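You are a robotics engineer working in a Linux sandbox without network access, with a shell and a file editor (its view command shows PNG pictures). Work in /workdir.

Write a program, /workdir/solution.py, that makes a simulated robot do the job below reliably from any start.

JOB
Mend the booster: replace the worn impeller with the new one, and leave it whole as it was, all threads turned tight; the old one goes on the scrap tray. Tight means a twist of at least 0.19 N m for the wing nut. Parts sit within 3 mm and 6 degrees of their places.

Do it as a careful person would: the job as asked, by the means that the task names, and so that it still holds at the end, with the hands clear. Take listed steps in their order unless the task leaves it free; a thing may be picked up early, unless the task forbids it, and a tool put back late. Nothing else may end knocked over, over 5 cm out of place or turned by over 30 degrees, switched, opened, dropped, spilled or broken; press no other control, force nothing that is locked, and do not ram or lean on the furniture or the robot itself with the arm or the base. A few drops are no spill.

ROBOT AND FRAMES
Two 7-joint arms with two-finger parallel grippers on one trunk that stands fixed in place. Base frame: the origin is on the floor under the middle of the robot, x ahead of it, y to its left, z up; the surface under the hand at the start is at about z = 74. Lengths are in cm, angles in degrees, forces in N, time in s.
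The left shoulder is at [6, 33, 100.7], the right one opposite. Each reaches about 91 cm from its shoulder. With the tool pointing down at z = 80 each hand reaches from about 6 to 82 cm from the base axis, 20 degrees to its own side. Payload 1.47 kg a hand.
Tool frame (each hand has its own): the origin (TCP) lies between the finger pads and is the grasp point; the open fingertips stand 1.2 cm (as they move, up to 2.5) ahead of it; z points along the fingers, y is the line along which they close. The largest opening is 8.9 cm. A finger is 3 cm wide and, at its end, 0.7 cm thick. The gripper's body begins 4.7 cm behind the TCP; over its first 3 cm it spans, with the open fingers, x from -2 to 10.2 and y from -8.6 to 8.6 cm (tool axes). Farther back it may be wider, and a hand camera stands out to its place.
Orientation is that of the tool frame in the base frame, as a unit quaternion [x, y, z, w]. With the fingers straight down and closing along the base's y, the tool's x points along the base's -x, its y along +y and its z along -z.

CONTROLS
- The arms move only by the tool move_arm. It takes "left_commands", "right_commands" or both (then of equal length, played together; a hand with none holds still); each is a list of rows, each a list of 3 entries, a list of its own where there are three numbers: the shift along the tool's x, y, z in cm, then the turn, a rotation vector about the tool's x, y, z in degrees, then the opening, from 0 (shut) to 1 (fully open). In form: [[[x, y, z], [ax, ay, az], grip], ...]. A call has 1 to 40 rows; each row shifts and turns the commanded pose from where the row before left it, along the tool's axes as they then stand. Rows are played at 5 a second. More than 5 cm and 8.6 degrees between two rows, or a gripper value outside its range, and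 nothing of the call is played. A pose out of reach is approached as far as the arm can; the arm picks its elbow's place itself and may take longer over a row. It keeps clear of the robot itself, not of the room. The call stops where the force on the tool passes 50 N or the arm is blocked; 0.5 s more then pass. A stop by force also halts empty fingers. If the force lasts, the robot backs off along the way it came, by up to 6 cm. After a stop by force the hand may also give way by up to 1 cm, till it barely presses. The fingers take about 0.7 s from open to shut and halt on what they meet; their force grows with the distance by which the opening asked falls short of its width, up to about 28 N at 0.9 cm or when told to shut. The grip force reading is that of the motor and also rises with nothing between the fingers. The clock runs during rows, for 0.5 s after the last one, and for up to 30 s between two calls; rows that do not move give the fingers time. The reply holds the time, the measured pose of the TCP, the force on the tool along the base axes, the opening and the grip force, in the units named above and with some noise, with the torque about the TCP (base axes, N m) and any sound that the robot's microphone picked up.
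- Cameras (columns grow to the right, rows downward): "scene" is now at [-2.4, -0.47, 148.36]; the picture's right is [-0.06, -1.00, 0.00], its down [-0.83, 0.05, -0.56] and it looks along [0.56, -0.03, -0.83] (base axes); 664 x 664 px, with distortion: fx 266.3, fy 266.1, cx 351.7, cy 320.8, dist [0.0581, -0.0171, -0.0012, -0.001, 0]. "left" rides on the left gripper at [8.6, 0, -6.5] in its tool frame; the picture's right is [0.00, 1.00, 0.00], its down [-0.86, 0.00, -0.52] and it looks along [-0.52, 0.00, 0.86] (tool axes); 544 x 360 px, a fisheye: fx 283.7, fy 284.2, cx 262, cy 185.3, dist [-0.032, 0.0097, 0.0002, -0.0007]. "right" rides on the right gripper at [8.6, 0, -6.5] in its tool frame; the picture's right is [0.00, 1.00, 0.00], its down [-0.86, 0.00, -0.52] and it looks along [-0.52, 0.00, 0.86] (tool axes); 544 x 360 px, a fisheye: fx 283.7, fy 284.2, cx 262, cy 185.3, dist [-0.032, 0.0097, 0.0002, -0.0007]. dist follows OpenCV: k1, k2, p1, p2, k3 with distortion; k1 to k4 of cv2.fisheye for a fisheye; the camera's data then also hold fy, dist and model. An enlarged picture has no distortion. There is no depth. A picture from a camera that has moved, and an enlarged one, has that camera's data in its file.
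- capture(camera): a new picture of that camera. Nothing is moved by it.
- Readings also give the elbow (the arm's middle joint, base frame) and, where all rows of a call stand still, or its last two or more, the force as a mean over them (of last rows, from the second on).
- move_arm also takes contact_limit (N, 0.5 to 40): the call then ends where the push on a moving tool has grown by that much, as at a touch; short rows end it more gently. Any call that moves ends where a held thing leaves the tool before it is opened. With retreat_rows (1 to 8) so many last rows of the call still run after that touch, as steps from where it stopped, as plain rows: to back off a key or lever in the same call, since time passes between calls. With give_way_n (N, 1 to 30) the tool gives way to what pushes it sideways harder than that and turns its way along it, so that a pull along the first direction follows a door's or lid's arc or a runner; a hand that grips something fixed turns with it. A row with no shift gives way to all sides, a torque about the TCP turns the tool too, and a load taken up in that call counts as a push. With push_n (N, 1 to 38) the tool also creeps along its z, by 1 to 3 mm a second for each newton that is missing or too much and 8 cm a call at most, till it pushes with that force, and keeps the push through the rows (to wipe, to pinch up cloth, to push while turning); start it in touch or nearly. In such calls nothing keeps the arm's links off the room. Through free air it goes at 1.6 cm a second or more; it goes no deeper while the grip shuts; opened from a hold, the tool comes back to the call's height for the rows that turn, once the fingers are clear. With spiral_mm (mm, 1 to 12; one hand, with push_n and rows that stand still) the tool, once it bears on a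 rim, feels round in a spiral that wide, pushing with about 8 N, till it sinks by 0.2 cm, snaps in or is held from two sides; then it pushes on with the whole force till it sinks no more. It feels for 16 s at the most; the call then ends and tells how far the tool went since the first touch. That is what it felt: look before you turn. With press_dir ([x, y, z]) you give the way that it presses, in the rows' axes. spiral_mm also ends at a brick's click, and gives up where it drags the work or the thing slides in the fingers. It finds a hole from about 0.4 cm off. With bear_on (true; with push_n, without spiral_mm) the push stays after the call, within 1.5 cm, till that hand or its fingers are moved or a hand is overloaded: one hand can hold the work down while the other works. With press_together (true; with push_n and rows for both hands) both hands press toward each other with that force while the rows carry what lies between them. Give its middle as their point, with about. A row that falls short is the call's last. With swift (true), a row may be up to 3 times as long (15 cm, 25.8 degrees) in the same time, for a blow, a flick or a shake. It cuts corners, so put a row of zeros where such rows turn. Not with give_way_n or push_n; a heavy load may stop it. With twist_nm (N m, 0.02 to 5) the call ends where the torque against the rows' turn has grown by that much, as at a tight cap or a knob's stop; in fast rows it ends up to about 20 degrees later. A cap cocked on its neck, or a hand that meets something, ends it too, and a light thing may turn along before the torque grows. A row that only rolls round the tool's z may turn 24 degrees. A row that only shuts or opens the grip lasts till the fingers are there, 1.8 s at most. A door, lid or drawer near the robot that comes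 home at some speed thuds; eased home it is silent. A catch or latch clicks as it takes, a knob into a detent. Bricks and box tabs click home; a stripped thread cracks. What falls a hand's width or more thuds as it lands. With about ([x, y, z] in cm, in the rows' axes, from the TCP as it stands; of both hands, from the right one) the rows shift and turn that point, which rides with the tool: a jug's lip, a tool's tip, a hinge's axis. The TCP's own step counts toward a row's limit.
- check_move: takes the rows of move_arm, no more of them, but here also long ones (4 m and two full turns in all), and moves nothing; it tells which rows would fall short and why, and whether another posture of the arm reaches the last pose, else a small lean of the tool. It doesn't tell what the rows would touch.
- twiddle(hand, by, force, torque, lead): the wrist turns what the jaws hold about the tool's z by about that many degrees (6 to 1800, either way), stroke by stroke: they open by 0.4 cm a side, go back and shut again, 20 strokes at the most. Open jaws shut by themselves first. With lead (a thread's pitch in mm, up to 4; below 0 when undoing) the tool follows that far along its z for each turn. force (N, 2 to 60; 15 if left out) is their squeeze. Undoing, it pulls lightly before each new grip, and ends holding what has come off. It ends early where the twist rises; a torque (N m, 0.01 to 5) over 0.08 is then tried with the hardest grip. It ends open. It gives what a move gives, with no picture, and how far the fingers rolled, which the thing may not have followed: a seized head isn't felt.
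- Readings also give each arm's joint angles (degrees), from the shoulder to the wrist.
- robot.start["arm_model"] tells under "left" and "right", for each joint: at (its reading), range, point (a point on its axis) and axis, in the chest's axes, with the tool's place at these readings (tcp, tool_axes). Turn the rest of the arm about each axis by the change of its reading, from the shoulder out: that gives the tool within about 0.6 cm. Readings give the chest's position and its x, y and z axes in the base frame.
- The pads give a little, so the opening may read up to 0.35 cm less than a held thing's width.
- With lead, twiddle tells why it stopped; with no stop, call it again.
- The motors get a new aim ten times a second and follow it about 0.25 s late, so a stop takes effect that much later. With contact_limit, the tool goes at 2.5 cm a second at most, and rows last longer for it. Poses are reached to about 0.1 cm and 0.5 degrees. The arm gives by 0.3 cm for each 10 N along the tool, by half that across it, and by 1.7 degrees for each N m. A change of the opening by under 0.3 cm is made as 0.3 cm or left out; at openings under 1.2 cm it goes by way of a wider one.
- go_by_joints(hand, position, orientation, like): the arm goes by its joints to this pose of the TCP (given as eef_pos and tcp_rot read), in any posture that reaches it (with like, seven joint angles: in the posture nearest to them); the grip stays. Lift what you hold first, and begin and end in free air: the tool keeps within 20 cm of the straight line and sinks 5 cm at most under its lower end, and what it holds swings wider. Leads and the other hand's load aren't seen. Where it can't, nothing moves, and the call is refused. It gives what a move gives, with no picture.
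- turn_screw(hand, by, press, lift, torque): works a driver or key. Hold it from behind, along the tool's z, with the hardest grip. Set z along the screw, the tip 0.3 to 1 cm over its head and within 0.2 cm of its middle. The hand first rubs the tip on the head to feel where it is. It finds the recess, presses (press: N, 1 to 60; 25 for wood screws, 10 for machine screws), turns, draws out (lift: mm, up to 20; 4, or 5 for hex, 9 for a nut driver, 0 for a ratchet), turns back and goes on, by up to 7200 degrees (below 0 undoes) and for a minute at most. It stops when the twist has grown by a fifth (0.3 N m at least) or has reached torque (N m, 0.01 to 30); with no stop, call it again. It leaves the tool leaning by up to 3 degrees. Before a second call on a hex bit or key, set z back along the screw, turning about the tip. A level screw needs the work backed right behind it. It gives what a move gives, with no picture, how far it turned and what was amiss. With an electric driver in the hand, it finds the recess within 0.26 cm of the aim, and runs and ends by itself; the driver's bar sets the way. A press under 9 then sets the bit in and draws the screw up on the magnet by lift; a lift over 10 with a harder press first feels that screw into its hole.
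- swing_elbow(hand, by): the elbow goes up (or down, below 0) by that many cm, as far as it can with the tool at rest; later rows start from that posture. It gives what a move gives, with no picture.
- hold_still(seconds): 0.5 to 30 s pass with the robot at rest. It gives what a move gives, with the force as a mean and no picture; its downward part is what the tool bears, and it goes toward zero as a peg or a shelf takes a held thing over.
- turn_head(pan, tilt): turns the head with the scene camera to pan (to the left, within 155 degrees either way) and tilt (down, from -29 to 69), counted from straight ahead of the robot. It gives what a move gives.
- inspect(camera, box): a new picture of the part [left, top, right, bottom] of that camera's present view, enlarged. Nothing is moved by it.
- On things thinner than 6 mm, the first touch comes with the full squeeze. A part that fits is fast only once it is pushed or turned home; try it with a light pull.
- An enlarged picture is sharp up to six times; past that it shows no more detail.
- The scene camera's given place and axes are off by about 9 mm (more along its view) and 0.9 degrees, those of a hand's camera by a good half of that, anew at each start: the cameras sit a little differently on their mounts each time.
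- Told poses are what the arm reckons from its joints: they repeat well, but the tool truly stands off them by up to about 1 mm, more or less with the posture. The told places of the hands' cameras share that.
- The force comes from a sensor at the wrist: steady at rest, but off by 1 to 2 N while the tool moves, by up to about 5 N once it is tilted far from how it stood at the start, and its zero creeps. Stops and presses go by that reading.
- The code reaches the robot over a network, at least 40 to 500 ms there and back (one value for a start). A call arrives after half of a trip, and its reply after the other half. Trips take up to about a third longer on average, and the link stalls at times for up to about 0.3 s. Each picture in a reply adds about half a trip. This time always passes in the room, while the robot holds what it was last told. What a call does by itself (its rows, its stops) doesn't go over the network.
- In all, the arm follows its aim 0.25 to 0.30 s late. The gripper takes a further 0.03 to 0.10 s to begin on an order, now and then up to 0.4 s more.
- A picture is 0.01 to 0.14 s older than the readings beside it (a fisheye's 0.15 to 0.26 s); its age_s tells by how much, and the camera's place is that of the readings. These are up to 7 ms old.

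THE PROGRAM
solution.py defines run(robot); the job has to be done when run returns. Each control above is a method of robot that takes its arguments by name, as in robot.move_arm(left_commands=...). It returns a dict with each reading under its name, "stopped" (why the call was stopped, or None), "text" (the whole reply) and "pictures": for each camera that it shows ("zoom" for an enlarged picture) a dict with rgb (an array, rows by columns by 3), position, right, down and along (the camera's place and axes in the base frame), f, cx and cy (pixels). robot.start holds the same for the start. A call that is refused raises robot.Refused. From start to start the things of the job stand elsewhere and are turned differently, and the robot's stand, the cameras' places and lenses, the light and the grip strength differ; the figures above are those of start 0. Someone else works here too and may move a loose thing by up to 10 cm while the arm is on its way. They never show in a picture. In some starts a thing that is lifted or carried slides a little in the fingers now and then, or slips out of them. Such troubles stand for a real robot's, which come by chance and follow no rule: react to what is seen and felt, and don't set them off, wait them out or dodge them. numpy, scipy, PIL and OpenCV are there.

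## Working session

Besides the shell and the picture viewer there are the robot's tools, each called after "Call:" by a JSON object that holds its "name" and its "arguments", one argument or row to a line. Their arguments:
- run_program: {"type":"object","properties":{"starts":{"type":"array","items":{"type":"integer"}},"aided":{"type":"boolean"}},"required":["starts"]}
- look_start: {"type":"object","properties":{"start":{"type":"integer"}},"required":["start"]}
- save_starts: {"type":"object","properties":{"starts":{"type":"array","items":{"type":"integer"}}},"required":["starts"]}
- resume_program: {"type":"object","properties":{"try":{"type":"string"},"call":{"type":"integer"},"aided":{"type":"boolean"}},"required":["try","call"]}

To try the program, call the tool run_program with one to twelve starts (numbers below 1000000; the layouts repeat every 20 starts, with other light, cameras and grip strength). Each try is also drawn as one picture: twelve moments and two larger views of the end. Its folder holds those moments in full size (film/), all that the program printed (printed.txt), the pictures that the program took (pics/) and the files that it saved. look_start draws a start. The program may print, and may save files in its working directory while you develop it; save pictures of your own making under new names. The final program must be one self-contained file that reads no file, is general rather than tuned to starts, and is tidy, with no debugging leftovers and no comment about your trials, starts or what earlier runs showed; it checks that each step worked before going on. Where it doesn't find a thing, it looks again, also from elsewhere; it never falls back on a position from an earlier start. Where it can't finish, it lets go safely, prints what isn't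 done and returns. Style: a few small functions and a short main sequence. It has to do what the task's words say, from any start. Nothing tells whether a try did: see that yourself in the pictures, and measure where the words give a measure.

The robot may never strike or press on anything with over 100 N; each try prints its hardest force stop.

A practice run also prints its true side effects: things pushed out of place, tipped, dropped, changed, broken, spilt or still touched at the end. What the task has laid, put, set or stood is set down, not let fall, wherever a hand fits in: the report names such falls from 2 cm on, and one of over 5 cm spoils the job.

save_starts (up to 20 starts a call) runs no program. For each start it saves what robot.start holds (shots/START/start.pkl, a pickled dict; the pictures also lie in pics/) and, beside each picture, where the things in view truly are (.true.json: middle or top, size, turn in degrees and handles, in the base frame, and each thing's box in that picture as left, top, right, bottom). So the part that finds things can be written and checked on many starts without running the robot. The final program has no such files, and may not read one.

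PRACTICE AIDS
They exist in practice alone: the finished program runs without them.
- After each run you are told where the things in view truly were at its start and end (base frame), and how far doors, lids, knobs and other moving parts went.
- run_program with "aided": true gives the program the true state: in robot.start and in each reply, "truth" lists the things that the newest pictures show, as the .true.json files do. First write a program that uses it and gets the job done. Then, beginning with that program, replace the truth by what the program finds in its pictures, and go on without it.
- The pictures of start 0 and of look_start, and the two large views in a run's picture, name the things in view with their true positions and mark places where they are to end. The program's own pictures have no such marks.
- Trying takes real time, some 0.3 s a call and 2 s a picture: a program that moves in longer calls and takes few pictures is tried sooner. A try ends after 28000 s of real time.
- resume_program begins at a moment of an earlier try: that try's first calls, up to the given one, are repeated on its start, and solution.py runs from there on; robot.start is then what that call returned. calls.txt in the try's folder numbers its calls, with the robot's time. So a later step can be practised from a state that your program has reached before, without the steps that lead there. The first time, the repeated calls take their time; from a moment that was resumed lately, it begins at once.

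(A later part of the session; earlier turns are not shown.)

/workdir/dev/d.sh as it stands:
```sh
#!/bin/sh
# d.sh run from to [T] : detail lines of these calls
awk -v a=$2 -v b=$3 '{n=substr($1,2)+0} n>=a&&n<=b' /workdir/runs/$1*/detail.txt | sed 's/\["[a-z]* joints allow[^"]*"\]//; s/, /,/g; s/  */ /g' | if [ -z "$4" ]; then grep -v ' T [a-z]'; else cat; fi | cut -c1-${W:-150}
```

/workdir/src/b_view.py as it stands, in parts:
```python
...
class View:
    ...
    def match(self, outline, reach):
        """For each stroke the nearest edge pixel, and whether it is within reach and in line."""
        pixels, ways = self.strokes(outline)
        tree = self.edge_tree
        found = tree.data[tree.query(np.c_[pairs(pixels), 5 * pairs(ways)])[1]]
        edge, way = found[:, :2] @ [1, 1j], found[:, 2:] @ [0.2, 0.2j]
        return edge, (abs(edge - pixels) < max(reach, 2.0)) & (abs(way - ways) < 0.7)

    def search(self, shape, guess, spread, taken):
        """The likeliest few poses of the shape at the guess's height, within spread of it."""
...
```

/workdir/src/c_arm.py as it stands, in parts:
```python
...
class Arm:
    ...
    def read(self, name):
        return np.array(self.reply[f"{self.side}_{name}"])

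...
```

Call:
{"name": "run_program", "arguments": {
  "starts": [0,1,2,3,4,5,6,7,8,9,10,11],
  "aided": true
}}

```text
start 0: the program ran to its end; ended at 1098 s after 535 calls; force stops 0; side effects: none; picture: runs/030_start0/film.png
truly, at the start (base frame, cm): booster pump middle [47.8, -20.0, 82.2], turned -106.0 degrees; new impeller middle [31.6, -32.9, 75.6], turned -86.0 degrees; casing cover middle [47.7, -19.9, 90.8], turned -106.0 degrees; wing nut middle [49.4, -13.6, 90.3], turned -106.0 degrees; wing nut middle [45.9, -26.3, 90.3], turned -106.0 degrees; scrap tray middle [38.9, 23.0, 75.1], turned -162.0 degrees; spares tray middle [31.6, -32.9, 74.7], turned -86.0 degrees
truly, at the end (base frame, cm): booster pump middle [47.8, -20.1, 82.2], turned -106.0 degrees; new impeller middle [47.6, -20.0, 88.0], turned 14.0 degrees; casing cover middle [47.6, -20.0, 90.8], turned -106.0 degrees; wing nut middle [49.5, -13.7, 90.3], turned -109.0 degrees; wing nut middle [45.8, -26.3, 90.3], turned 64.0 degrees; worn impeller middle [38.8, 23.0, 75.6], turned -90.0 degrees; scrap tray middle [38.9, 23.0, 75.1], turned -162.0 degrees; spares tray middle [31.6, -32.9, 74.7], turned -86.0 degrees
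Setback: the right wing nut slipped out.
Setback: the left wing nut slipped out.
Setback: the jaws missed the left wing nut.
Setback: the worn impeller slipped out.
Setback: the right wing nut slipped out.
The booster is mended.
take_off the right wing nut slipped out
[153 334s] !! injected left wing nut [50.06, -3.18, 100.02] [-179.9, -0.0] h53.0
[154 336s] !! take_off the left wing nut slipped out
[183 398s] !! grasp the jaws missed the left wing nut
[183 398s] !! take_off the jaws missed the left wing nut
[260 537s] !! injected worn impeller [41.42, 11.49, 100.03] [-180.0, 0.0] h56.2
[261 538s] !! scrap the worn impeller slipped out
[364 724s] !! injected right wing nut [52.57, -34.74, 100.01] [180.0, 0.0] h-9.8
[365 725s] !! line_up the right wing nut slipped out
[365 725s] !! put_on the right wing nut slipped out

start 1: the program ran to its end; ended at 972 s after 427 calls; force stops 1, the hardest at 50 N; side effects: none; picture: runs/030_start1/film.png
truly, at the start (base frame, cm): booster pump middle [47.3, -15.7, 82.2], turned -70.0 degrees; new impeller middle [44.7, -46.0, 75.6], turned -66.0 degrees; casing cover middle [47.1, -15.7, 90.8], turned -70.0 degrees; wing nut middle [44.9, -9.5, 90.3], turned -70.0 degrees; wing nut middle [49.4, -21.9, 90.3], turned -70.0 degrees; scrap tray middle [41.5, 19.4, 75.1], turned 126.0 degrees
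truly, at the end (base frame, cm): booster pump middle [47.3, -15.7, 82.2], turned -70.0 degrees; new impeller middle [47.1, -15.8, 88.0], turned -10.0 degrees; casing cover middle [47.2, -15.8, 90.8], turned -70.0 degrees; wing nut middle [44.9, -9.6, 90.3], turned -67.0 degrees; wing nut middle [49.4, -22.0, 90.3], turned -69.0 degrees; worn impeller middle [41.5, 19.3, 75.6], turned -30.0 degrees; scrap tray middle [41.5, 19.4, 75.1], turned 126.0 degrees; spares tray middle [44.7, -46.0, 74.7], turned -66.0 degrees
Setback: the right wing nut slipped out.
Setback: the right wing nut slipped out.
The booster is mended.
[68 181s] !! injected right wing nut [59.33, -37.96, 97.38] [180.0, -0.0] h0.0
[69 182s] !! take_off the right wing nut slipped out
[307 689s] !! injected right wing nut [37.25, -33.95, 100.09] [179.9, -0.0] h-15.2
[308 690s] !! line_up the right wing nut slipped out
[308 690s] !! put_on the right wing nut slipped out

start 2: the program ran to its end; ended at 2038 s after 937 calls; force stops 0; side effects: bp nut0 on the floor; picture: runs/030_start2/film.png
truly, at the start (base frame, cm): booster pump middle [39.1, -28.7, 82.2], turned -74.0 degrees; new impeller middle [48.9, -49.0, 75.6], turned -119.0 degrees; casing cover middle [38.9, -28.8, 90.8], turned -74.0 degrees; wing nut middle [37.1, -22.4, 90.3], turned -74.0 degrees; wing nut middle [40.7, -35.2, 90.3], turned -74.0 degrees; scrap tray middle [38.4, 18.8, 75.1], turned -134.0 degrees; spares tray middle [48.9, -49.0, 74.7], turned -119.0 degrees
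truly, at the end (base frame, cm): booster pump middle [39.1, -28.7, 82.2], turned -74.0 degrees; new impeller middle [38.9, -28.7, 88.0], turned -74.0 degrees; diffuser middle [39.0, -28.7, 89.0], turned -74.0 degrees; casing cover middle [38.8, -28.8, 90.8], turned -74.0 degrees; wing nut middle [19.3, -23.9, 0.8], turned 34.0 degrees; wing nut middle [30.9, -49.5, 75.0], turned 60.0 degrees; worn impeller middle [38.2, 18.7, 75.6], turned -30.0 degrees; scrap tray middle [38.4, 18.8, 75.1], turned -134.0 degrees; spares tray middle [49.0, -48.9, 74.7], turned -119.0 degrees
Setback: the right wing nut slipped out.
Setback: the left wing nut slipped out.
Setback: the left wing nut slipped out.
Setback: the new impeller slipped out.
Setback: the right wing nut is nowhere to be seen.
Setback: the right wing nut is nowhere to be seen.
Setback: the right wing nut is nowhere to be seen.
Setback: the right wing nut is nowhere to be seen.
Setback: the right wing nut is nowhere to be seen.
Setback: the right wing nut is nowhere to be seen.
Not done: put on the right wing nut, put on the left wing nut.
 right wing nut is nowhere to be seen
[545 1177s] !! put_on the right wing nut is nowhere to be seen
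[642 1389s] !! grasp the right wing nut is nowhere to be seen
[642 1389s] !! put_on the right wing nut is nowhere to be seen
[739 1600s] !! grasp the right wing nut is nowhere to be seen
[739 1600s] !! put_on the right wing nut is nowhere to be seen
[835 1807s] !! grasp the right wing nut is nowhere to be seen
[835 1807s] !! put_on the right wing nut is nowhere to be seen
[932 2024s] !! grasp the right wing nut is nowhere to be seen
[932 2024s] !! put_on the right wing nut is nowhere to be seen

start 3: the program ran to its end; ended at 851 s after 431 calls; force stops 0; side effects: none; picture: runs/030_start3/film.png
truly, at the start (base frame, cm): booster pump middle [39.1, -21.2, 82.2], turned -81.0 degrees; new impeller middle [42.6, -40.4, 75.6], turned -57.0 degrees; casing cover middle [38.9, -21.2, 90.8], turned -81.0 degrees; wing nut middle [37.9, -14.7, 90.3], turned -81.0 degrees; wing nut middle [40.0, -27.8, 90.3], turned -81.0 degrees; scrap tray middle [52.0, 17.2, 75.1], turned -176.0 degrees; spares tray middle [42.6, -40.4, 74.7], turned -57.0 degrees
truly, at the end (base frame, cm): booster pump middle [39.1, -21.3, 82.2], turned -81.0 degrees; new impeller middle [38.9, -21.3, 88.0], turned 39.0 degrees; casing cover middle [39.0, -21.2, 90.8], turned -80.0 degrees; wing nut middle [37.9, -14.8, 90.3], turned -79.0 degrees; wing nut middle [40.0, -27.8, 90.3], turned -79.0 degrees; worn impeller middle [52.0, 17.3, 75.6], turned -46.0 degrees; scrap tray middle [52.0, 17.2, 75.1], turned -176.0 degrees; spares tray middle [42.6, -40.4, 74.7], turned -57.0 degrees
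Setback: the right wing nut slipped out.
The booster is mended.
[278 532s] !! injected right wing nut [49.93, -3.45, 100.15] [179.9, -0.0] h31.1
[279 533s] !! line_up the right wing nut slipped out
[279 533s] !! put_on the right wing nut slipped out

start 4: the program ran to its end; ended at 1066 s after 515 calls; force stops 0; side effects: none; picture: runs/030_start4/film.png
truly, at the start (base frame, cm): booster pump middle [40.2, -19.3, 82.2], turned -100.0 degrees; new impeller middle [45.7, -41.3, 75.6], turned -65.0 degrees; casing cover middle [40.0, -19.2, 90.8], turned -100.0 degrees; wing nut middle [41.2, -12.7, 90.3], turned -100.0 degrees; wing nut middle [38.9, -25.7, 90.3], turned -100.0 degrees; scrap tray middle [40.7, 23.3, 75.1], turned 36.0 degrees; spares tray middle [45.7, -41.3, 74.7], turned -65.0 degrees; pump leaflet middle [73.6, -0.1, 87.3], turned -88.0 degrees
truly, at the end (base frame, cm): booster pump middle [40.2, -19.2, 82.2], turned -99.0 degrees; new impeller middle [40.0, -19.3, 88.0], turned 20.0 degrees; casing cover middle [40.0, -19.2, 90.8], turned -99.0 degrees; wing nut middle [41.1, -12.7, 90.3], turned -105.0 degrees; wing nut middle [38.9, -25.7, 90.3], turned 77.0 degrees; worn impeller middle [40.5, 23.3, 75.6], turned -91.0 degrees; scrap tray middle [40.7, 23.3, 75.1], turned 36.0 degrees; spares tray middle [45.7, -41.3, 74.7], turned -65.0 degrees
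Setback: the right wing nut slipped out.
Setback: the right wing nut slipped out.
Setback: the right wing nut slipped out.
Setback: the jaws missed the right wing nut.
Setback: the cover slipped out.
Setback: the cover slipped out.
The booster is mended.
ing nut slipped out
[84 199s] !! injected right wing nut [47.07, -3.28, 100.0] [178.9, 0.0] h45.7
[85 200s] !! take_off the right wing nut slipped out
[111 255s] !! injected right wing nut [33.13, -5.03, 99.92] [-178.8, 0.0] h85.7
[112 256s] !! take_off the right wing nut slipped out
[140 325s] !! grasp the jaws missed the right wing nut
[140 325s] !! take_off the jaws missed the right wing nut
[245 541s] !! injected cover [57.66, -5.77, 91.65] [179.9, -0.0] h29.9
[246 542s] !! take_off the cover slipped out
[375 772s] !! line_up the cover slipped out
[375 772s] !! put_on the cover slipped out

start 5: the program ran to its end; ended at 1450 s after 731 calls; force stops 0; side effects: bp nut1 on the floor; picture: runs/030_start5/film.png
truly, at the start (base frame, cm): booster pump middle [50.0, -27.1, 82.2], turned -92.0 degrees; new impeller middle [38.5, -52.3, 75.6], turned -68.0 degrees; casing cover middle [49.8, -27.1, 90.8], turned -92.0 degrees; wing nut middle [50.0, -20.5, 90.3], turned -92.0 degrees; wing nut middle [49.6, -33.7, 90.3], turned -92.0 degrees; scrap tray middle [51.0, 14.0, 75.1], turned -139.0 degrees; spares tray middle [38.5, -52.3, 74.7], turned -68.0 degrees; pump leaflet middle [78.9, -26.8, 87.3], turned -97.0 degrees
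truly, at the end (base frame, cm): booster pump middle [50.0, -27.1, 82.2], turned -92.0 degrees; new impeller middle [38.5, -52.3, 75.6], turned -68.0 degrees; diffuser middle [49.8, -27.1, 89.0], turned -92.0 degrees; casing cover middle [49.8, -27.1, 90.8], turned -92.0 degrees; wing nut middle [50.0, -20.5, 90.3], turned -92.0 degrees; wing nut middle [-46.1, -2.2, 0.8], turned -47.0 degrees; worn impeller middle [49.8, -27.1, 88.0], turned -92.0 degrees; scrap tray middle [51.0, 14.0, 75.1], turned -139.0 degrees; spares tray middle [38.5, -52.3, 74.7], turned -68.0 degrees
Setback: the right wing nut slipped out.
Setback: the right wing nut is nowhere to be seen.
Setback: the right wing nut is nowhere to be seen.
Setback: the right wing nut is nowhere to be seen.
Setback: the right wing nut is nowhere to be seen.
Setback: the right wing nut is nowhere to be seen.
Not done: take off the right wing nut, take off the left wing nut, take off the cover, take off the diffuser, scrap the worn impeller, put on the new impeller, put on the diffuser, put on the cover, put on the right wing nut, put on the left wing nut.
t wing nut is nowhere to be seen
[217 456s] !! take_off the right wing nut is nowhere to be seen
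[364 758s] !! grasp the right wing nut is nowhere to be seen
[364 758s] !! take_off the right wing nut is nowhere to be seen
[486 996s] !! grasp the right wing nut is nowhere to be seen
[486 996s] !! take_off the right wing nut is nowhere to be seen
[606 1220s] !! grasp the right wing nut is nowhere to be seen
[606 1220s] !! take_off the right wing nut is nowhere to be seen
[726 1435s] !! grasp the right wing nut is nowhere to be seen
[726 1435s] !! take_off the right wing nut is nowhere to be seen

start 6: the program ran to its end; ended at 830 s after 302 calls; force stops 0; side effects: none; picture: runs/030_start6/film.png
truly, at the start (base frame, cm): booster pump middle [45.7, -28.1, 82.2], turned -84.0 degrees; new impeller middle [41.9, -49.9, 75.6], turned -83.0 degrees; casing cover middle [45.5, -28.2, 90.8], turned -84.0 degrees; wing nut middle [44.8, -21.6, 90.3], turned -84.0 degrees; wing nut middle [46.2, -34.7, 90.3], turned -84.0 degrees; scrap tray middle [45.9, 21.4, 75.1], turned -178.0 degrees; spares tray middle [41.9, -49.9, 74.7], turned -83.0 degrees
truly, at the end (base frame, cm): booster pump middle [45.6, -28.1, 82.2], turned -84.0 degrees; new impeller middle [41.9, -49.9, 75.6], turned -83.0 degrees; diffuser middle [45.5, -28.2, 89.0], turned -84.0 degrees; casing cover middle [47.4, -1.2, 76.7], turned 67.0 degrees; wing nut middle [30.7, 20.2, 75.0], turned -30.0 degrees; wing nut middle [56.3, -10.2, 75.0], turned -60.0 degrees; worn impeller middle [45.4, -28.2, 88.0], turned -84.0 degrees; scrap tray middle [45.9, 21.4, 75.1], turned -178.0 degrees; spares tray middle [41.9, -49.9, 74.7], turned -83.0 degrees
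Setback: the left wing nut slipped out.
Setback: the cover slipped out.
Setback: the right hand did not get where it was sent.
Setback: the right hand did not get where it was sent.
Setback: the right hand did not get where it was sent.
Setback: the right hand did not get where it was sent.
Setback: the right hand did not get where it was sent.
Not done: take off the cover, take off the diffuser, scrap the worn impeller, put on the new impeller, put on the diffuser, put on the cover, put on the right wing nut, put on the left wing nut.

[201 497s] !! take_off the right hand did not get where it was sent
[225 574s] !! grasp the right hand did not get where it was sent
[225 574s] !! take_off the right hand did not get where it was sent
[249 653s] !! grasp the right hand did not get where it was sent
[249 653s] !! take_off the right hand did not get where it was sent
[273 736s] !! grasp the right hand did not get where it was sent
[273 736s] !! take_off the right hand did not get where it was sent
[297 818s] !! grasp the right hand did not get where it was sent
[297 818s] !! take_off the right hand did not get where it was sent

start 7: the program ran to its end; ended at 1049 s after 482 calls; force stops 0; side effects: none; picture: runs/030_start7/film.png
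truly, at the start (base frame, cm): booster pump middle [44.0, -22.1, 82.2], turned -89.0 degrees; new impeller middle [50.1, -42.5, 75.6], turned -61.0 degrees; casing cover middle [43.8, -22.1, 90.8], turned -89.0 degrees; wing nut middle [43.7, -15.5, 90.3], turned -89.0 degrees; wing nut middle [43.9, -28.7, 90.3], turned -89.0 degrees; scrap tray middle [44.9, 29.7, 75.1], turned -10.0 degrees
truly, at the end (base frame, cm): booster pump middle [44.0, -22.1, 82.2], turned -90.0 degrees; new impeller middle [43.8, -22.1, 88.0], turned -29.0 degrees; casing cover middle [43.7, -22.1, 90.8], turned -90.0 degrees; wing nut middle [43.7, -15.5, 90.3], turned -90.0 degrees; wing nut middle [43.8, -28.7, 90.3], turned -97.0 degrees; worn impeller middle [44.8, 29.8, 75.6], turned -30.0 degrees; scrap tray middle [44.9, 29.7, 75.1], turned -10.0 degrees; spares tray middle [50.1, -42.5, 74.7], turned -61.0 degrees
Setback: the right wing nut slipped out.
Setback: the diffuser slipped out.
Setback: the diffuser slipped out.
Setback: the left wing nut slipped out.
The booster is mended.
[68 164s] !! injected right wing nut [49.66, -18.48, 100.03] [-179.9, 0.0] h67.2
[69 165s] !! take_off the right wing nut slipped out
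[190 417s] !! injected diffuser [37.17, -42.0, 89.36] [-179.9, 0.0] h-14.9
[191 419s] !! take_off the diffuser slipped out
[314 670s] !! line_up the diffuser slipped out
[314 670s] !! put_on the diffuser slipped out
[419 909s] !! injected left wing nut [42.62, -6.91, 100.05] [-180.0, 0.0] h30.9
[420 910s] !! line_up the left wing nut slipped out
[420 910s] !! put_on the left wing nut slipped out

start 8: the program ran to its end; ended at 1221 s after 524 calls; force stops 0; side effects: none; picture: runs/030_start8/film.png
truly, at the start (base frame, cm): booster pump middle [47.9, -24.3, 82.2], turned -74.0 degrees; new impeller middle [51.1, -45.9, 75.6], turned -87.0 degrees; casing cover middle [47.7, -24.3, 90.8], turned -74.0 degrees; wing nut middle [45.8, -18.0, 90.3], turned -74.0 degrees; wing nut middle [49.5, -30.7, 90.3], turned -74.0 degrees; scrap tray middle [48.3, 20.4, 75.1], turned 15.0 degrees; pump leaflet middle [79.7, -4.2, 87.3], turned -104.0 degrees; spares tray middle [51.1, -45.9, 74.7], turned -87.0 degrees
truly, at the end (base frame, cm): booster pump middle [47.8, -24.3, 82.2], turned -75.0 degrees; new impeller middle [47.6, -24.3, 88.0], turned -75.0 degrees; casing cover middle [47.5, -24.3, 90.8], turned -75.0 degrees; wing nut middle [45.9, -18.0, 90.3], turned -71.0 degrees; wing nut middle [49.4, -30.7, 90.3], turned -95.0 degrees; worn impeller middle [48.3, 20.4, 75.6], turned -45.0 degrees; scrap tray middle [48.3, 20.4, 75.1], turned 15.0 degrees; spares tray middle [51.1, -45.9, 74.7], turned -87.0 degrees
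Setback: the right wing nut slipped out.
Setback: the right wing nut slipped out.
Setback: the right wing nut slipped out.
Setback: the cover slipped out.
Setback: the cover does not come to rest where it should.
The booster is mended.
 nut [53.56, -5.0, 99.95] [-180.0, -0.0] h25.8
[96 242s] !! take_off the right wing nut slipped out
[331 758s] !! injected cover [50.17, -17.55, 100.07] [179.8, -0.0] h21.2
[332 759s] !! line_up the cover slipped out
[332 759s] !! put_on the cover slipped out
[350 797s] !! lower the cover does not come to rest where it should
[350 797s] !! put_on the cover does not come to rest where it should
[357 812s] !! lower the cover does not come to rest where it should
[365 828s] !! lower the cover does not come to rest where it should
[373 844s] !! lower the cover does not come to rest where it should

start 9: the program ran to its end; ended at 1035 s after 489 calls; force stops 0; side effects: none; picture: runs/030_start9/film.png
truly, at the start (base frame, cm): booster pump middle [56.2, -25.2, 82.2], turned -81.0 degrees; new impeller middle [53.4, -45.2, 75.6], turned -94.0 degrees; casing cover middle [56.0, -25.3, 90.8], turned -81.0 degrees; wing nut middle [54.9, -18.8, 90.3], turned -81.0 degrees; wing nut middle [57.0, -31.8, 90.3], turned -81.0 degrees; scrap tray middle [55.9, 24.5, 75.1], turned -37.0 degrees; spares tray middle [53.4, -45.2, 74.7], turned -94.0 degrees
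truly, at the end (base frame, cm): booster pump middle [56.1, -25.2, 82.2], turned -80.0 degrees; new impeller middle [55.9, -25.2, 88.0], turned -80.0 degrees; casing cover middle [55.9, -25.3, 90.8], turned -80.0 degrees; wing nut middle [54.8, -18.7, 90.3], turned -78.0 degrees; wing nut middle [57.0, -31.8, 90.3], turned -83.0 degrees; worn impeller middle [56.0, 24.5, 75.6], turned -105.0 degrees; scrap tray middle [55.9, 24.5, 75.1], turned -37.0 degrees
Setback: the left wing nut slipped out.
Setback: the diffuser slipped out.
Setback: the left wing nut slipped out.
Setback: the left wing nut slipped out.
The booster is mended.
ed left wing nut [61.75, -5.29, 99.97] [-179.8, 0.0] h30.2
[127 294s] !! take_off the left wing nut slipped out
[179 391s] !! injected diffuser [60.56, -35.0, 100.02] [179.9, 0.0] h-0.2
[180 392s] !! take_off the diffuser slipped out
[398 830s] !! injected left wing nut [48.66, 0.78, 100.06] [-179.8, -0.0] h39.9
[399 831s] !! line_up the left wing nut slipped out
[399 831s] !! put_on the left wing nut slipped out
[410 856s] !! injected left wing nut [50.86, -7.81, 100.02] [-179.8, -0.0] h31.5
[411 857s] !! line_up the left wing nut slipped out
[411 857s] !! put_on the left wing nut slipped out

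start 10: the program ran to its end; ended at 1369 s after 539 calls; force stops 0; side effects: none; picture: runs/030_start10/film.png
truly, at the start (base frame, cm): booster pump middle [43.8, -10.5, 82.2], turned -87.0 degrees; new impeller middle [32.2, -28.5, 75.6], turned -70.0 degrees; casing cover middle [43.6, -10.5, 90.8], turned -87.0 degrees; wing nut middle [43.3, -3.9, 90.3], turned -87.0 degrees; wing nut middle [43.9, -17.1, 90.3], turned -87.0 degrees; scrap tray middle [43.5, 33.2, 75.1], turned -58.0 degrees; spares tray middle [32.2, -28.5, 74.7], turned -70.0 degrees; pump leaflet middle [73.8, -9.4, 87.3], turned -82.0 degrees
truly, at the end (base frame, cm): booster pump middle [43.8, -10.5, 82.2], turned -87.0 degrees; new impeller middle [32.2, -28.5, 75.6], turned -70.0 degrees; diffuser middle [38.7, 2.0, 75.1], turned -12.0 degrees; casing cover middle [63.9, -43.0, 76.3], turned -105.0 degrees; wing nut middle [41.2, 10.3, 75.0], turned -45.0 degrees; wing nut middle [50.5, -37.8, 75.0], turned -90.0 degrees; worn impeller middle [43.6, -10.5, 88.0], turned -87.0 degrees; scrap tray middle [43.5, 33.2, 75.1], turned -58.0 degrees; spares tray middle [32.2, -28.5, 74.7], turned -70.0 degrees
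Setback: the diffuser slipped out.
Setback: the diffuser is nowhere to be seen.
Setback: the diffuser is nowhere to be seen.
Setback: the diffuser is nowhere to be seen.
Setback: the diffuser is nowhere to be seen.
Setback: the diffuser is nowhere to be seen.
Not done: take off the diffuser, scrap the worn impeller, put on the new impeller, put on the diffuser, put on the cover, put on the right wing nut, put on the left wing nut.
ke_off the diffuser slipped out
[229 493s] !! grasp the diffuser is nowhere to be seen
[229 493s] !! take_off the diffuser is nowhere to be seen
[304 697s] !! grasp the diffuser is nowhere to be seen
[304 697s] !! take_off the diffuser is nowhere to be seen
[379 911s] !! grasp the diffuser is nowhere to be seen
[379 911s] !! take_off the diffuser is nowhere to be seen
[458 1144s] !! grasp the diffuser is nowhere to be seen
[458 1144s] !! take_off the diffuser is nowhere to be seen
[534 1354s] !! grasp the diffuser is nowhere to be seen
[534 1354s] !! take_off the diffuser is nowhere to be seen

start 11: the program ran to its end; ended at 929 s after 468 calls; force stops 0; side effects: none; picture: runs/030_start11/film.png
truly, at the start (base frame, cm): booster pump middle [55.9, -21.1, 82.2], turned -93.0 degrees; new impeller middle [36.6, -27.8, 75.6], turned -70.0 degrees; casing cover middle [55.7, -21.1, 90.8], turned -93.0 degrees; wing nut middle [56.0, -14.5, 90.3], turned -93.0 degrees; wing nut middle [55.4, -27.7, 90.3], turned -93.0 degrees; scrap tray middle [52.1, 23.4, 75.1], turned 113.0 degrees; spares tray middle [36.6, -27.8, 74.7], turned -70.0 degrees
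truly, at the end (base frame, cm): booster pump middle [55.9, -21.2, 82.2], turned -93.0 degrees; new impeller middle [36.6, -27.8, 75.6], turned -70.0 degrees; diffuser middle [55.7, -21.2, 89.0], turned -93.0 degrees; casing cover middle [55.7, -21.2, 90.8], turned -93.0 degrees; wing nut middle [56.0, -14.6, 90.3], turned -93.0 degrees; wing nut middle [72.1, -58.5, 74.8], turned 142.0 degrees; worn impeller middle [55.7, -21.2, 88.0], turned -93.0 degrees; scrap tray middle [52.1, 23.4, 75.1], turned 113.0 degrees; spares tray middle [36.6, -27.8, 74.7], turned -70.0 degrees
Setback: the right wing nut slipped out.
Setback: the right wing nut slipped out.
Setback: the right wing nut is nowhere to be seen.
Setback: the right wing nut is nowhere to be seen.
Setback: the right wing nut is nowhere to be seen.
Setback: the right wing nut is nowhere to be seen.
Not done: take off the right wing nut, take off the left wing nut, take off the cover, take off the diffuser, scrap the worn impeller, put on the new impeller, put on the diffuser, put on the cover, put on the right wing nut, put on the left wing nut.
nut [46.98, -47.97, 99.93] [-180.0, 0.0] h-38.1
[86 191s] !! take_off the right wing nut slipped out
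[181 372s] !! grasp the right wing nut is nowhere to be seen
[181 372s] !! take_off the right wing nut is nowhere to be seen
[275 545s] !! grasp the right wing nut is nowhere to be seen
[275 545s] !! take_off the right wing nut is nowhere to be seen
[369 720s] !! grasp the right wing nut is nowhere to be seen
[369 720s] !! take_off the right wing nut is nowhere to be seen
[463 912s] !! grasp the right wing nut is nowhere to be seen
[463 912s] !! take_off the right wing nut is nowhere to be seen
```

```bash
cd /workdir; cp -r src old/src_v7
cat > dev/land.py <<'EOF'
import sys, glob, re, numpy as np
for pre in sys.argv[1:]:
  for f in sorted(glob.glob(f'/workdir/runs/{pre}*/detail.txt')):
    L=open(f).read().split('\n'); pump=None; last=None; seen=set()
    for i,l in enumerate(L):
        m=re.search(r'T booster pump \[([^\]]*)\]',l)
        if m: pump=np.array(eval(m.group(1)))
        m=re.search(r'\]   [rl] \d+ .*?\[([-\d., ]*)\] \[',l)
        if m: last=np.array(eval(m.group(1)))
        m=re.match(r'\[(\d+) .*!! \w+ the (.*) slipped out',l)
        if m and m.group(1) not in seen and pump is not None:
            seen.add(m.group(1)); name=m.group(2); key={'cover':'casing cover'}.get(name, 'wing nut' if 'nut' in name else name)
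            t=[x.split(' T '+key)[1] for x in L[i:i+45] if ' T '+key in x and '90.3' not in x.split(']')[1]]
            print(f.split('/')[-2], m.group(1), name[:14].ljust(14), 'from', (last-[*pump[:2],74]).round().astype(int), end=' ')
            if t:
                c=np.array(eval(t[0].split(']')[0]+']')); print('ran', round(float(np.linalg.norm((c-last)[:2]))), 'z', c[2], 'tilt', t[0].split(']')[1].split()[1])
            else: print('?')
EOF
python3 dev/land.py 018 025 030
```

```text
018_start0 68 right wing nut from [  1 -23  18] ran 1 z 75.0 tilt 0
018_start0 80 right wing nut from [  1 -24  21] ?
018_start12 214 worn impeller  from [-18  11  16] ran 9 z 75.2 tilt 0
018_start12 312 cover          from [-10  30  20] ran 32 z 97.3 tilt 0
018_start13 344 left wing nut  from [-1  6 20] ran 0 z 91.1 tilt 0
018_start16 209 new impeller   from [-17 -21  22] ran 27 z 94.3 tilt 0
018_start17 126 left wing nut  from [ 0  9 26] ran 3 z 91.1 tilt 0
018_start17 398 left wing nut  from [ 0  6 27] ran 2 z 75.0 tilt 1
018_start4 192 worn impeller  from [ 0 26 26] ran 6 z 78.5 tilt 31
018_start4 316 diffuser       from [-2  0 24] ran 1 z 90.1 tilt 10
018_start4 426 left wing nut  from [ 1 21 18] ran 15 z 97.5 tilt 0
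018_start6 277 right wing nut from [ 1 -7 21] ran 0 z 91.1 tilt 0
025_start20 166 diffuser       from [ 17 -30   8] ran 0 z 75.1 tilt 0
025_start24 68 right wing nut from [13 17 23] ran 10 z 75.0 tilt 0
025_start24 215 worn impeller  from [ 0 35 26] ran 5 z 75.2 tilt 0
025_start25 148 cover          from [ 1 -4 26] ?
025_start25 338 cover          from [  6 -23  23] ran 24 z 97.3 tilt 0
025_start30 357 right wing nut from [  7 -24  26] ran 3 z 75.0 tilt 0
030_start0 69 right wing nut from [  0 -17  26] ran 4 z 75.0 tilt 1
030_start0 154 left wing nut  from [ 2 17 26] ran 5 z 74.8 tilt 90
030_start0 261 worn impeller  from [-6 32 26] ran 9 z 75.2 tilt 0
030_start0 365 right wing nut from [  5 -15  26] ran 3 z 74.8 tilt 124
030_start1 69 right wing nut from [ 12 -22  23] ran 3 z 75.0 tilt 0
030_start1 308 right wing nut from [-10 -18  26] ran 0 z 75.0 tilt 0
030_start10 169 diffuser       from [-13  17  26] ?
030_start11 72 right wing nut from [ -3 -20  26] ran 3 z 75.0 tilt 0
030_start11 86 right wing nut from [ -9 -27  26] ?
030_start2 69 right wing nut from [10 12 26] ran 11 z 75.4 tilt 93
030_start2 157 left wing nut  from [ 1 20 26] ran 16 z 75.0 tilt 0
030_start2 194 left wing nut  from [-1 28 26] ran 49 z 79.1 tilt 0
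030_start2 289 new impeller   from [ 10 -20  23] ran 0 z 75.6 tilt 0
030_start3 279 right wing nut from [11 18 26] ran 19 z 75.7 tilt 90
030_start4 69 right wing nut from [13 16 26] ran 9 z 75.0 tilt 0
030_start4 85 right wing nut from [ 7 16 26] ran 24 z 75.0 tilt 1
030_start4 112 right wing nut from [-7 14 26] ran 7 z 75.6 tilt 75
030_start4 246 cover          from [17 14 18] ran 17 z 80.2 tilt 0
030_start4 375 cover          from [13 30 20] ran 1 z 76.3 tilt 0
030_start5 69 right wing nut from [-6  7 26] ran 92 z 0.8 tilt 90
030_start6 127 left wing nut  from [-2 14 26] ran 14 z 75.7 tilt 82
030_start6 176 cover          from [-5 20 23] ?
030_start7 69 right wing nut from [ 6  4 26] ran 11 z 90.4 tilt 0
030_start7 191 diffuser       from [ -7 -20  15] ran 32 z 79.1 tilt 0
030_start7 314 diffuser       from [ 25 -17  18] ran 0 z 75.1 tilt 0
030_start7 420 left wing nut  from [-1 15 26] ran 6 z 75.0 tilt 0
030_start8 69 right wing nut from [ 9 19 18] ran 0 z 75.0 tilt 0
030_start8 83 right wing nut from [ 9 19 26] ran 17 z 75.0 tilt 0
030_start8 96 right wing nut from [ 6 19 26] ran 14 z 75.0 tilt 0
030_start8 332 cover          from [ 2  7 26] ran 21 z 79.8 tilt 21
030_start9 127 left wing nut  from [ 6 20 26] ran 5 z 75.1 tilt 0
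030_start9 180 diffuser       from [  4 -10  26] ran 11 z 89.2 tilt 0
030_start9 399 left wing nut  from [-7 26 26] ran 6 z 75.0 tilt 0
030_start9 411 left wing nut  from [-5 17 26] ran 12 z 75.7 tilt 86
```

```bash
cd /workdir; W=150 dev/d.sh 030_start6 176 202 T | grep -v "wall\|T booster\|T scrap\|T spares\|T new\|T worn\|T pump" | grep -v " r [0-9]* \[" | head -30; grep -E "^\[20[01] " runs/030_start6/detail.txt | cut -c1-330 | head -3; echo; W=130 dev/d.sh 030_start10 169 185 T | grep "DIFF\|T diff"; echo;  W=130 dev/d.sh 030_start11 86 182 T | grep "T wing\|FALLEN" | head -30
```

```text
[176 418s] T casing cover [47.4,-1.2,76.7] 67.0 129 69.2
[176 418s] !! take_off the cover slipped out
[181 426s] find PUMP pic 26 0.95 [45.41,-28.12,74.0] [-0.0,-0.0] h6.4 d [-0.09,0.03,-0.0] [-0.0,-0.0,-0.0]
[183 431s] find COVER pic 27 0.31 [48.66,-2.8,74.0] [0.0,-0.0] h-27.0 d [10.0,0.24,-0.0] [0.0,-0.0,-56.9]
[185 436s] find COVER pic 28 0.28 [48.71,-2.57,74.0] [-0.0,-0.0] h-26.5 d [10.16,0.42,0.0] [-0.0,0.0,-56.4]
[188 444s] find COVER pic 30 0.47 [39.75,-27.54,74.0] [0.0,-0.0] h-19.3 d [-6.57,6.62,-0.0] [0.0,-0.0,-49.2]
[190 452s] find COVER pic 31 0.23 [73.36,-17.32,74.0] [-0.0,0.0] h-26.5 d [2.72,9.03,-0.0] [-0.0,0.0,-56.4]
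[192 460s] find COVER pic 32 0.33 [47.68,-0.92,74.0] [0.0,0.0] h-5.5 d [1.03,0.94,-0.0] [0.0,0.0,-35.4]
[194 468s] find COVER pic 33 0.21 [26.08,-5.17,74.0] [-0.0,0.0] h0.9 d [-10.97,1.64,0.0] [0.0,0.0,-29.0]
[196 474s] find COVER pic 34 0.28 [45.12,-27.68,74.0] [0.0,0.0] h42.0 d [3.28,-11.76,0.0] [0.0,0.0,12.1]
[198 482s] find COVER pic 35 0.26 [47.48,-2.47,74.0] [0.0,0.0] h-16.6 d [-6.68,2.28,0.0] [0.0,0.0,-46.5]
[200 489s] find COVER pic 36 0.29 [44.74,-27.8,74.0] [-0.0,-0.0] h87.2 d [-12.71,-2.71,-0.0] [-0.0,-0.0,57.3]
[201 497s] !! grasp the right hand did not get where it was sent
[201 497s] !! take_off the right hand did not get where it was sent
[200 489s]    find COVER pic 36 0.29 [44.74, -27.8, 74.0] [-0.0, -0.0] h87.2 d [-12.71, -2.71, -0.0] [-0.0, -0.0, 57.3]
[201 497s]   r 16  [39.92, 10.01, 105.98] [0.2, -0.2] h50.6 F [-0.2, 0.5, 0.3] T [-0.1, -0.02, 0.01] w 8.88 0.1 J7 26.9 ['right hand out of reach, approached as far as the arm can: row 12 (row 12: joint 1 at its end (1 is at the sho']
[201 497s] !! grasp the right hand did not get where it was sent

[175 357s] find DIFFUSER pic 22 0.77 [38.77,1.82,75.31] [-12.7,10.6] h59.0 d [-0.01,-8.94,1.31] [-12.6,10.7,0.1]
[177 360s] find DIFFUSER pic 23 0.75 [38.76,1.74,75.07] [-12.2,11.8] h58.9 d [-0.08,-8.96,1.07] [-12.1,12.0,0.0]
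[180 364s] find DIFFUSER pic 25 0.76 [38.56,1.92,75.23] [4.1,10.4] h60.9 d [0.02,0.81,1.23] [4.0,10.4,0.4]
[182 369s] find DIFFUSER pic 26 0.45 [77.33,10.33,74.0] [-0.0,0.0] h60.1 d [9.1,-2.65,-0.0] [-0.0,0.0,-0.0]
[184 375s] find DIFFUSER pic 27 0.14 [63.84,12.11,74.0] [-0.0,-0.0] h60.1 d [-0.21,-11.46,-0.0] [-0.0,-0.0,-0.0]

[86 191s] T wing nut [72.1,-58.5,74.8] 142.0 90 73.4
[102 211s] find FALLEN_NUT pic 24 0.36 [36.7,-26.75,74.0] [0.0,-0.0] h-9.8 d [-0.87,-0.1,0.0] [0.0,-0.0,118.2]
[109 229s] find FALLEN_NUT pic 29 0.37 [25.6,22.82,74.0] [0.0,-0.0] h113.0 d [1.13,0.06,0.0] [0.0,-0.0,-118.9]
[119 248s] find FALLEN_NUT pic 36 0.58 [72.1,-58.58,74.0] [0.0,-0.0] h57.1 d [0.0,0.13,-0.0] [-0.0,-0.0,-174.9]
[123 258s] find FALLEN_NUT pic 39 0.27 [36.75,-28.79,74.0] [0.0,0.0] h-43.2 d [0.47,0.68,-0.0] [0.0,0.0,84.9]
[136 284s] find FALLEN_NUT pic 48 0.83 [71.9,-58.78,72.65] [15.0,2.8] h53.8 d [0.24,-0.26,-1.35] [4.7,-23.2,-177.0]
[140 293s] find FALLEN_NUT pic 51 0.42 [35.61,-26.05,74.05] [-5.1,7.7] h-50.0 d [-0.07,-0.23,0.05] [-9.5,3.0,78.2]
[147 308s] find FALLEN_NUT pic 56 0.40 [55.66,-18.62,74.0] [-0.0,0.0] h61.6 d [-0.35,0.25,0.0] [0.0,0.0,-170.4]
[151 315s] find FALLEN_NUT pic 59 0.41 [68.68,-17.62,74.0] [-0.0,-0.0] h41.8 d [-0.41,-0.09,-0.0] [0.0,-0.0,169.9]
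[161 335s] find FALLEN_NUT pic 66 0.43 [76.75,7.62,74.0] [0.0,0.0] h-142.4 d [-0.36,0.67,-0.0] [0.0,0.0,-14.3]
[162 335s] find FALLEN_NUT pic 67 0.28 [74.62,0.18,74.0] [0.0,0.0] h148.5 d [0.84,-0.14,-0.0] [0.0,0.0,-83.5]
[163 335s] find FALLEN_NUT pic 68 0.16 [56.47,16.57,74.0] [-0.0,0.0] h-125.3 d [0.47,-0.31,0.0] [-0.0,0.0,2.8]
```

```bash
cd /workdir; grep -n "T wing nut" runs/030_start2/detail.txt | awk -F'[][]' '{print $2, $4, $5}' | awk '{k=int($3)" "int($4)" "int($5); if(k!=p) print; p=k}' | tail -22 | cut -c1-80; grep -A1 "free_spot" runs/030_start2/brief.txt | cut -c1-70 | grep -v "^--" | paste - - | cut -c1-130
```

```text
82 198s 57.8, -11.0, 75.4  -167.0 93 73.6
84 204s 51.5, 5.0, 79.6  167.0 39 77.6
85 206s 51.5, 5.0, 77.8  167.0 39 75.8
86 210s 51.5, 5.1, 75.3  167.0 39 73.3
89 215s 51.2, 4.3, 75.0  168.0 0 74.0
97 236s 26.7, -8.8, 79.0  135.0 0 78.0
98 238s 26.8, -8.7, 77.3  135.0 0 76.2
99 242s 26.7, -8.8, 75.0  135.0 0 74.0
111 264s 37.2, -22.5, 90.4  -1.0 0 89.3
141 335s 37.1, -22.4, 91.0  19.0 0 90.0
153 357s 37.0, -22.4, 92.0  19.0 0 91.0
156 361s 11.9, -15.8, 10.1  82.0 85 8.0
156 361s 24.2, -6.6, 75.0  148.0 0 74.0
157 362s 19.3, -23.9, 0.8  34.0 90 -0.6
191 424s 24.3, -6.7, 75.0  148.0 0 74.0
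193 428s 29.8, -4.1, 75.0  145.0 0 74.0
207 461s 31.0, -49.6, 79.1  60.0 0 78.1
208 463s 30.9, -49.5, 77.3  60.0 0 76.2
209 467s 31.0, -49.5, 75.0  60.0 0 74.0
210 468s 30.9, -49.5, 75.0  60.0 0 74.0
211 469s 31.0, -49.5, 75.0  60.0 0 74.0
212 471s 30.9, -49.5, 75.0  60.0 0 74.0
[66 168s] free_spot right wing nut wall 379	[67 168s]   -> [51.0, -11.75, 74.0] [0.0, 0.0] h0.0
[82 198s] free_spot right wing nut wall 423	[83 198s]   -> [51.25, 5.0, 74.0] [0.0, 0.0] h0.0
[95 230s] free_spot right wing nut wall 468	[96 230s]   -> [26.75, -8.75, 74.0] [0.0, 0.0] h0.0
[154 358s] free_spot left wing nut wall 840	[155 358s]   -> [40.25, -7.75, 74.0] [0.0, 0.0] h0.0
[191 424s] free_spot left wing nut wall 954	[192 424s]   -> [51.25, 5.0, 74.0] [0.0, 0.0] h0.0
[205 453s] free_spot left wing nut wall 992	[206 453s]   -> [31.0, -49.5, 74.0] [0.0, 0.0] h0.0
[225 493s] free_spot cover wall 1058	[226 493s]   -> [41.5, -8.0, 74.0] [0.0, 0.0] h0.0
[246 529s] free_spot diffuser wall 1120	[247 529s]   -> [52.0, 7.0, 74.0] [0.0, 0.0] h0.0
```

```bash
cd /workdir; grep -l "leant" runs/030*/detail.txt; grep -c "] stand_up" runs/030*/brief.txt | cut -d/ -f2- | tr '\n' ' '; echo; W=150 dev/d.sh 030_start8 332 392 T | grep -v "wall\|T booster\|T scrap\|T spares\|T new\|T worn\|T pump\|T wing\|T diff" | grep -v " r 1 \[" | head -62
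```

```text
030_start0/brief.txt:2 030_start1/brief.txt:0 030_start10/brief.txt:0 030_start11/brief.txt:0 030_start2/brief.txt:1 030_start3/brief.txt:1 030_start4/brief.txt:0 030_start5/brief.txt:0 030_start6/brief.txt:1 030_start7/brief.txt:0 030_start8/brief.txt:0 030_start9/brief.txt:1 
[332 759s] !! line_up the cover slipped out
[332 759s] !! put_on the cover slipped out
[334 762s] r 4 [50.17,-17.53,106.04] [-0.2,-0.2] h21.3 F [0.0,0.2,-0.3] T [-0.04,-0.01,0.03] w 8.89 0.1 J7 -2.4 
[335 764s] r 5 [47.63,-24.22,105.87] [0.0,0.1] h11.9 F [0.1,0.3,-0.4] T [-0.06,0.01,0.03] w 8.89 0.1 J7 -1.5 
[336 764s] find PUMP pic 73 0.96 [47.69,-24.17,74.0] [0.0,-0.0] h16.0 d [0.04,0.04,-0.0] [0.0,-0.0,-0.3]
[337 768s] r 5 [50.18,-17.53,105.99] [0.3,-0.1] h19.5 F [0.0,0.2,-0.4] T [-0.04,0.0,0.02] w 8.89 0.1 J7 -0.9 
[338 768s] find COVER pic 74 0.96 [50.24,-14.48,74.0] [0.0,-0.0] h46.9 d [1.18,2.79,-0.0] [0.0,-0.0,25.6]
[339 775s] r 13 [51.98,-11.24,85.08] [-0.0,25.1] h61.9 F [-0.3,0.4,0.3] T [-0.04,-0.05,0.05] w 4.99 0.1 J7 -20.1 
[340 775s] find COVER pic 75 0.96 [50.21,-14.56,74.0] [0.0,0.0] h46.9 d [-0.08,-0.03,-0.0] [0.0,0.0,-0.0]
[341 781s] r 16 {'contact_limit': 6} [50.69,-13.63,78.74] [0.1,25.1] h61.9 F [-0.6,0.4,0.6] T [-0.04,-0.09,0.07] w 4.99 0.3 J7 -17.8 
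[342 783s] -> 1.0
[343 783s] -> [52.75,3.0,74.0] [0.0,0.0] h0.0
[344 789s] r 21 [53.86,4.03,83.28] [0.0,24.5] h45.0 F [-0.4,0.6,-4.1] T [-0.06,-0.09,0.07] w 3.07 28.0 J7 -1.5 
[344 789s] T casing cover [53.2,3.3,79.8] -59.0 21 75.4
[345 789s] best COVER pic 77 0.38 [53.64,3.76,77.55] [0.0,-11.1] h35.6 d [1.06,0.2,-0.46] [0.4,-11.1,5.6]
[346 793s] r 6 [53.78,3.95,81.5] [0.0,24.5] h45.0 F [-0.5,0.4,-4.1] T [-0.03,-0.09,0.07] w 3.07 27.1 J7 -1.1 
[346 793s] T casing cover [53.2,3.3,78.0] -59.0 21 73.6
[347 795s] r 21 {'contact_limit': 2.5} [53.78,3.99,81.22] [-0.0,24.6] h45.0 F [-0.4,0.8,-2.8] T [-0.1,-0.06,0.08] w 3.07 27.9 J7 -1.1 ['stopped in row
[347 795s] T casing cover [53.2,3.3,77.8] -59.0 20 73.4
[349 797s] T casing cover [53.1,3.2,77.7] -59.0 20 73.4
[350 797s] best COVER pic 78 0.40 [53.07,3.0,75.45] [1.1,-11.8] h29.7 d [0.33,-0.15,-0.49] [1.0,-11.9,-0.2]
[350 797s] !! lower the cover does not come to rest where it should
[350 797s] !! put_on the cover does not come to rest where it should
[351 797s] -> [59.75,-10.25,74.0] [0.0,0.0] h0.0
[352 805s] r 20 [60.96,-9.69,83.23] [-0.2,24.4] h29.7 F [-0.7,0.2,-4.1] T [-0.03,-0.14,0.07] w 3.07 27.5 J7 -1.8 
[352 805s] T casing cover [60.1,-10.2,79.8] -74.0 20 75.4
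[353 805s] T casing cover [60.2,-10.2,79.8] -74.0 20 75.5
[353 805s] best COVER pic 80 0.40 [60.62,-9.92,77.51] [-0.3,-10.3] h20.0 d [0.98,0.22,-0.45] [0.2,-10.1,5.1]
[354 809s] r 5 [60.99,-9.62,81.56] [-0.2,24.3] h29.7 F [-0.7,0.3,-4.5] T [-0.04,-0.11,0.07] w 3.07 28.0 J7 -1.6 
[354 809s] T casing cover [60.2,-10.2,78.1] -74.0 20 73.8
[355 811s] r 21 {'contact_limit': 2.5} [61.0,-9.63,81.21] [-0.2,24.4] h29.7 F [-0.4,0.9,-2.7] T [-0.11,-0.06,0.08] w 3.07 27.1 J7 -1.6 ['stopped in ro
[355 811s] T casing cover [60.2,-10.2,77.7] -74.0 20 73.5
[357 812s] best COVER pic 81 0.36 [60.55,-9.93,75.4] [-0.5,-9.6] h20.6 d [0.86,0.18,-0.54] [0.0,-9.5,5.7]
[357 812s] !! lower the cover does not come to rest where it should
[358 812s] -> [51.5,3.5,74.0] [0.0,0.0] h0.0
[359 820s] r 21 [52.44,4.47,83.38] [-0.1,24.4] h45.1 F [-0.4,0.5,-4.3] T [-0.06,-0.09,0.07] w 3.07 27.7 J7 -0.6 
[359 820s] T casing cover [51.8,3.8,79.9] -59.0 20 75.6
[360 820s] T casing cover [51.8,3.8,79.8] -59.0 20 75.6
[360 820s] best COVER pic 83 0.37 [52.14,4.12,77.51] [0.5,-8.9] h34.1 d [0.94,0.19,-0.6] [0.8,-8.8,4.0]
[361 824s] r 6 [52.53,4.5,81.49] [-0.1,24.4] h45.1 F [-0.3,0.6,-4.2] T [-0.06,-0.07,0.06] w 3.07 27.6 J7 -0.5 
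[361 824s] T casing cover [51.9,3.8,78.0] -59.0 20 73.7
[362 826s] r 21 {'contact_limit': 2.5} [52.52,4.49,81.2] [-0.1,24.5] h45.1 F [-0.3,0.8,-2.9] T [-0.1,-0.06,0.07] w 3.07 27.2 J7 -0.5 ['stopped in row 
[362 826s] T casing cover [51.9,3.7,77.7] -59.0 19 73.5
[364 828s] T casing cover [51.8,3.7,77.6] -59.0 18 73.5
[365 828s] best COVER pic 84 0.40 [51.77,3.5,75.39] [-0.0,-11.0] h31.6 d [0.27,-0.13,-0.5] [0.1,-11.0,1.3]
[365 828s] !! lower the cover does not come to rest where it should
[366 828s] -> [59.25,-10.0,74.0] [0.0,0.0] h0.0
[367 836s] r 20 [60.42,-9.37,83.32] [-0.1,24.8] h29.9 F [-0.5,0.3,-4.1] T [-0.03,-0.12,0.06] w 3.07 27.6 J7 -2.2 
[367 836s] T casing cover [59.6,-9.9,79.8] -74.0 18 75.7
[368 836s] best COVER pic 86 0.29 [58.92,-10.14,77.96] [-0.2,0.3] h22.6 d [-0.24,-0.0,-0.09] [-0.2,0.0,7.6]
[369 840s] r 6 [60.5,-9.33,81.46] [-0.1,24.8] h29.9 F [-0.6,0.3,-4.3] T [-0.03,-0.13,0.06] w 3.07 27.5 J7 -2.1 
[369 840s] T casing cover [59.6,-9.9,77.9] -74.0 18 73.8
[370 842s] r 20 {'contact_limit': 2.5} [60.53,-9.31,81.09] [-0.2,24.9] h29.9 F [-0.7,0.1,-2.9] T [-0.02,-0.09,0.05] w 3.07 27.7 J7 -2.1 ['stopped in r
[370 842s] T casing cover [59.6,-9.9,77.6] -74.0 17 73.5
[373 844s] best COVER pic 87 0.36 [59.85,-9.75,75.2] [-0.2,-6.9] h19.6 d [0.7,0.13,-0.6] [0.2,-7.2,4.6]
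[373 844s] !! lower the cover does not come to rest where it should
[374 849s] r 7 [60.47,-9.36,87.15] [-0.1,24.8] h29.9 F [-0.4,0.3,0.1] T [-0.05,-0.07,0.05] w 4.08 0.1 J7 -2.8 
[374 849s] T casing cover [59.7,-10.0,76.3] -73.0 0 74.0
[376 853s] r 9 [54.72,-12.01,105.91] [0.0,24.3] h29.9 F [-0.6,0.4,0.1] T [-0.07,-0.09,0.06] w 8.84 0.1 J7 -3.7 
[377 856s] r 7 [47.59,-24.21,105.96] [-0.1,0.0] h11.7 F [0.0,0.0,-0.1] T [-0.02,-0.01,0.03] w 8.84 0.1 J7 -0.5 
[378 856s] find PUMP pic 88 0.96 [47.66,-24.17,74.0] [-0.0,-0.0] h16.0 d [-0.03,0.01,-0.0] [-0.0,-0.0,-0.0]
[379 860s] r 9 [59.18,-10.05,105.99] [0.1,-0.0] h23.2 F [0.0,0.0,-0.3] T [-0.01,-0.01,0.03] w 8.84 0.0 J7 2.5 
```

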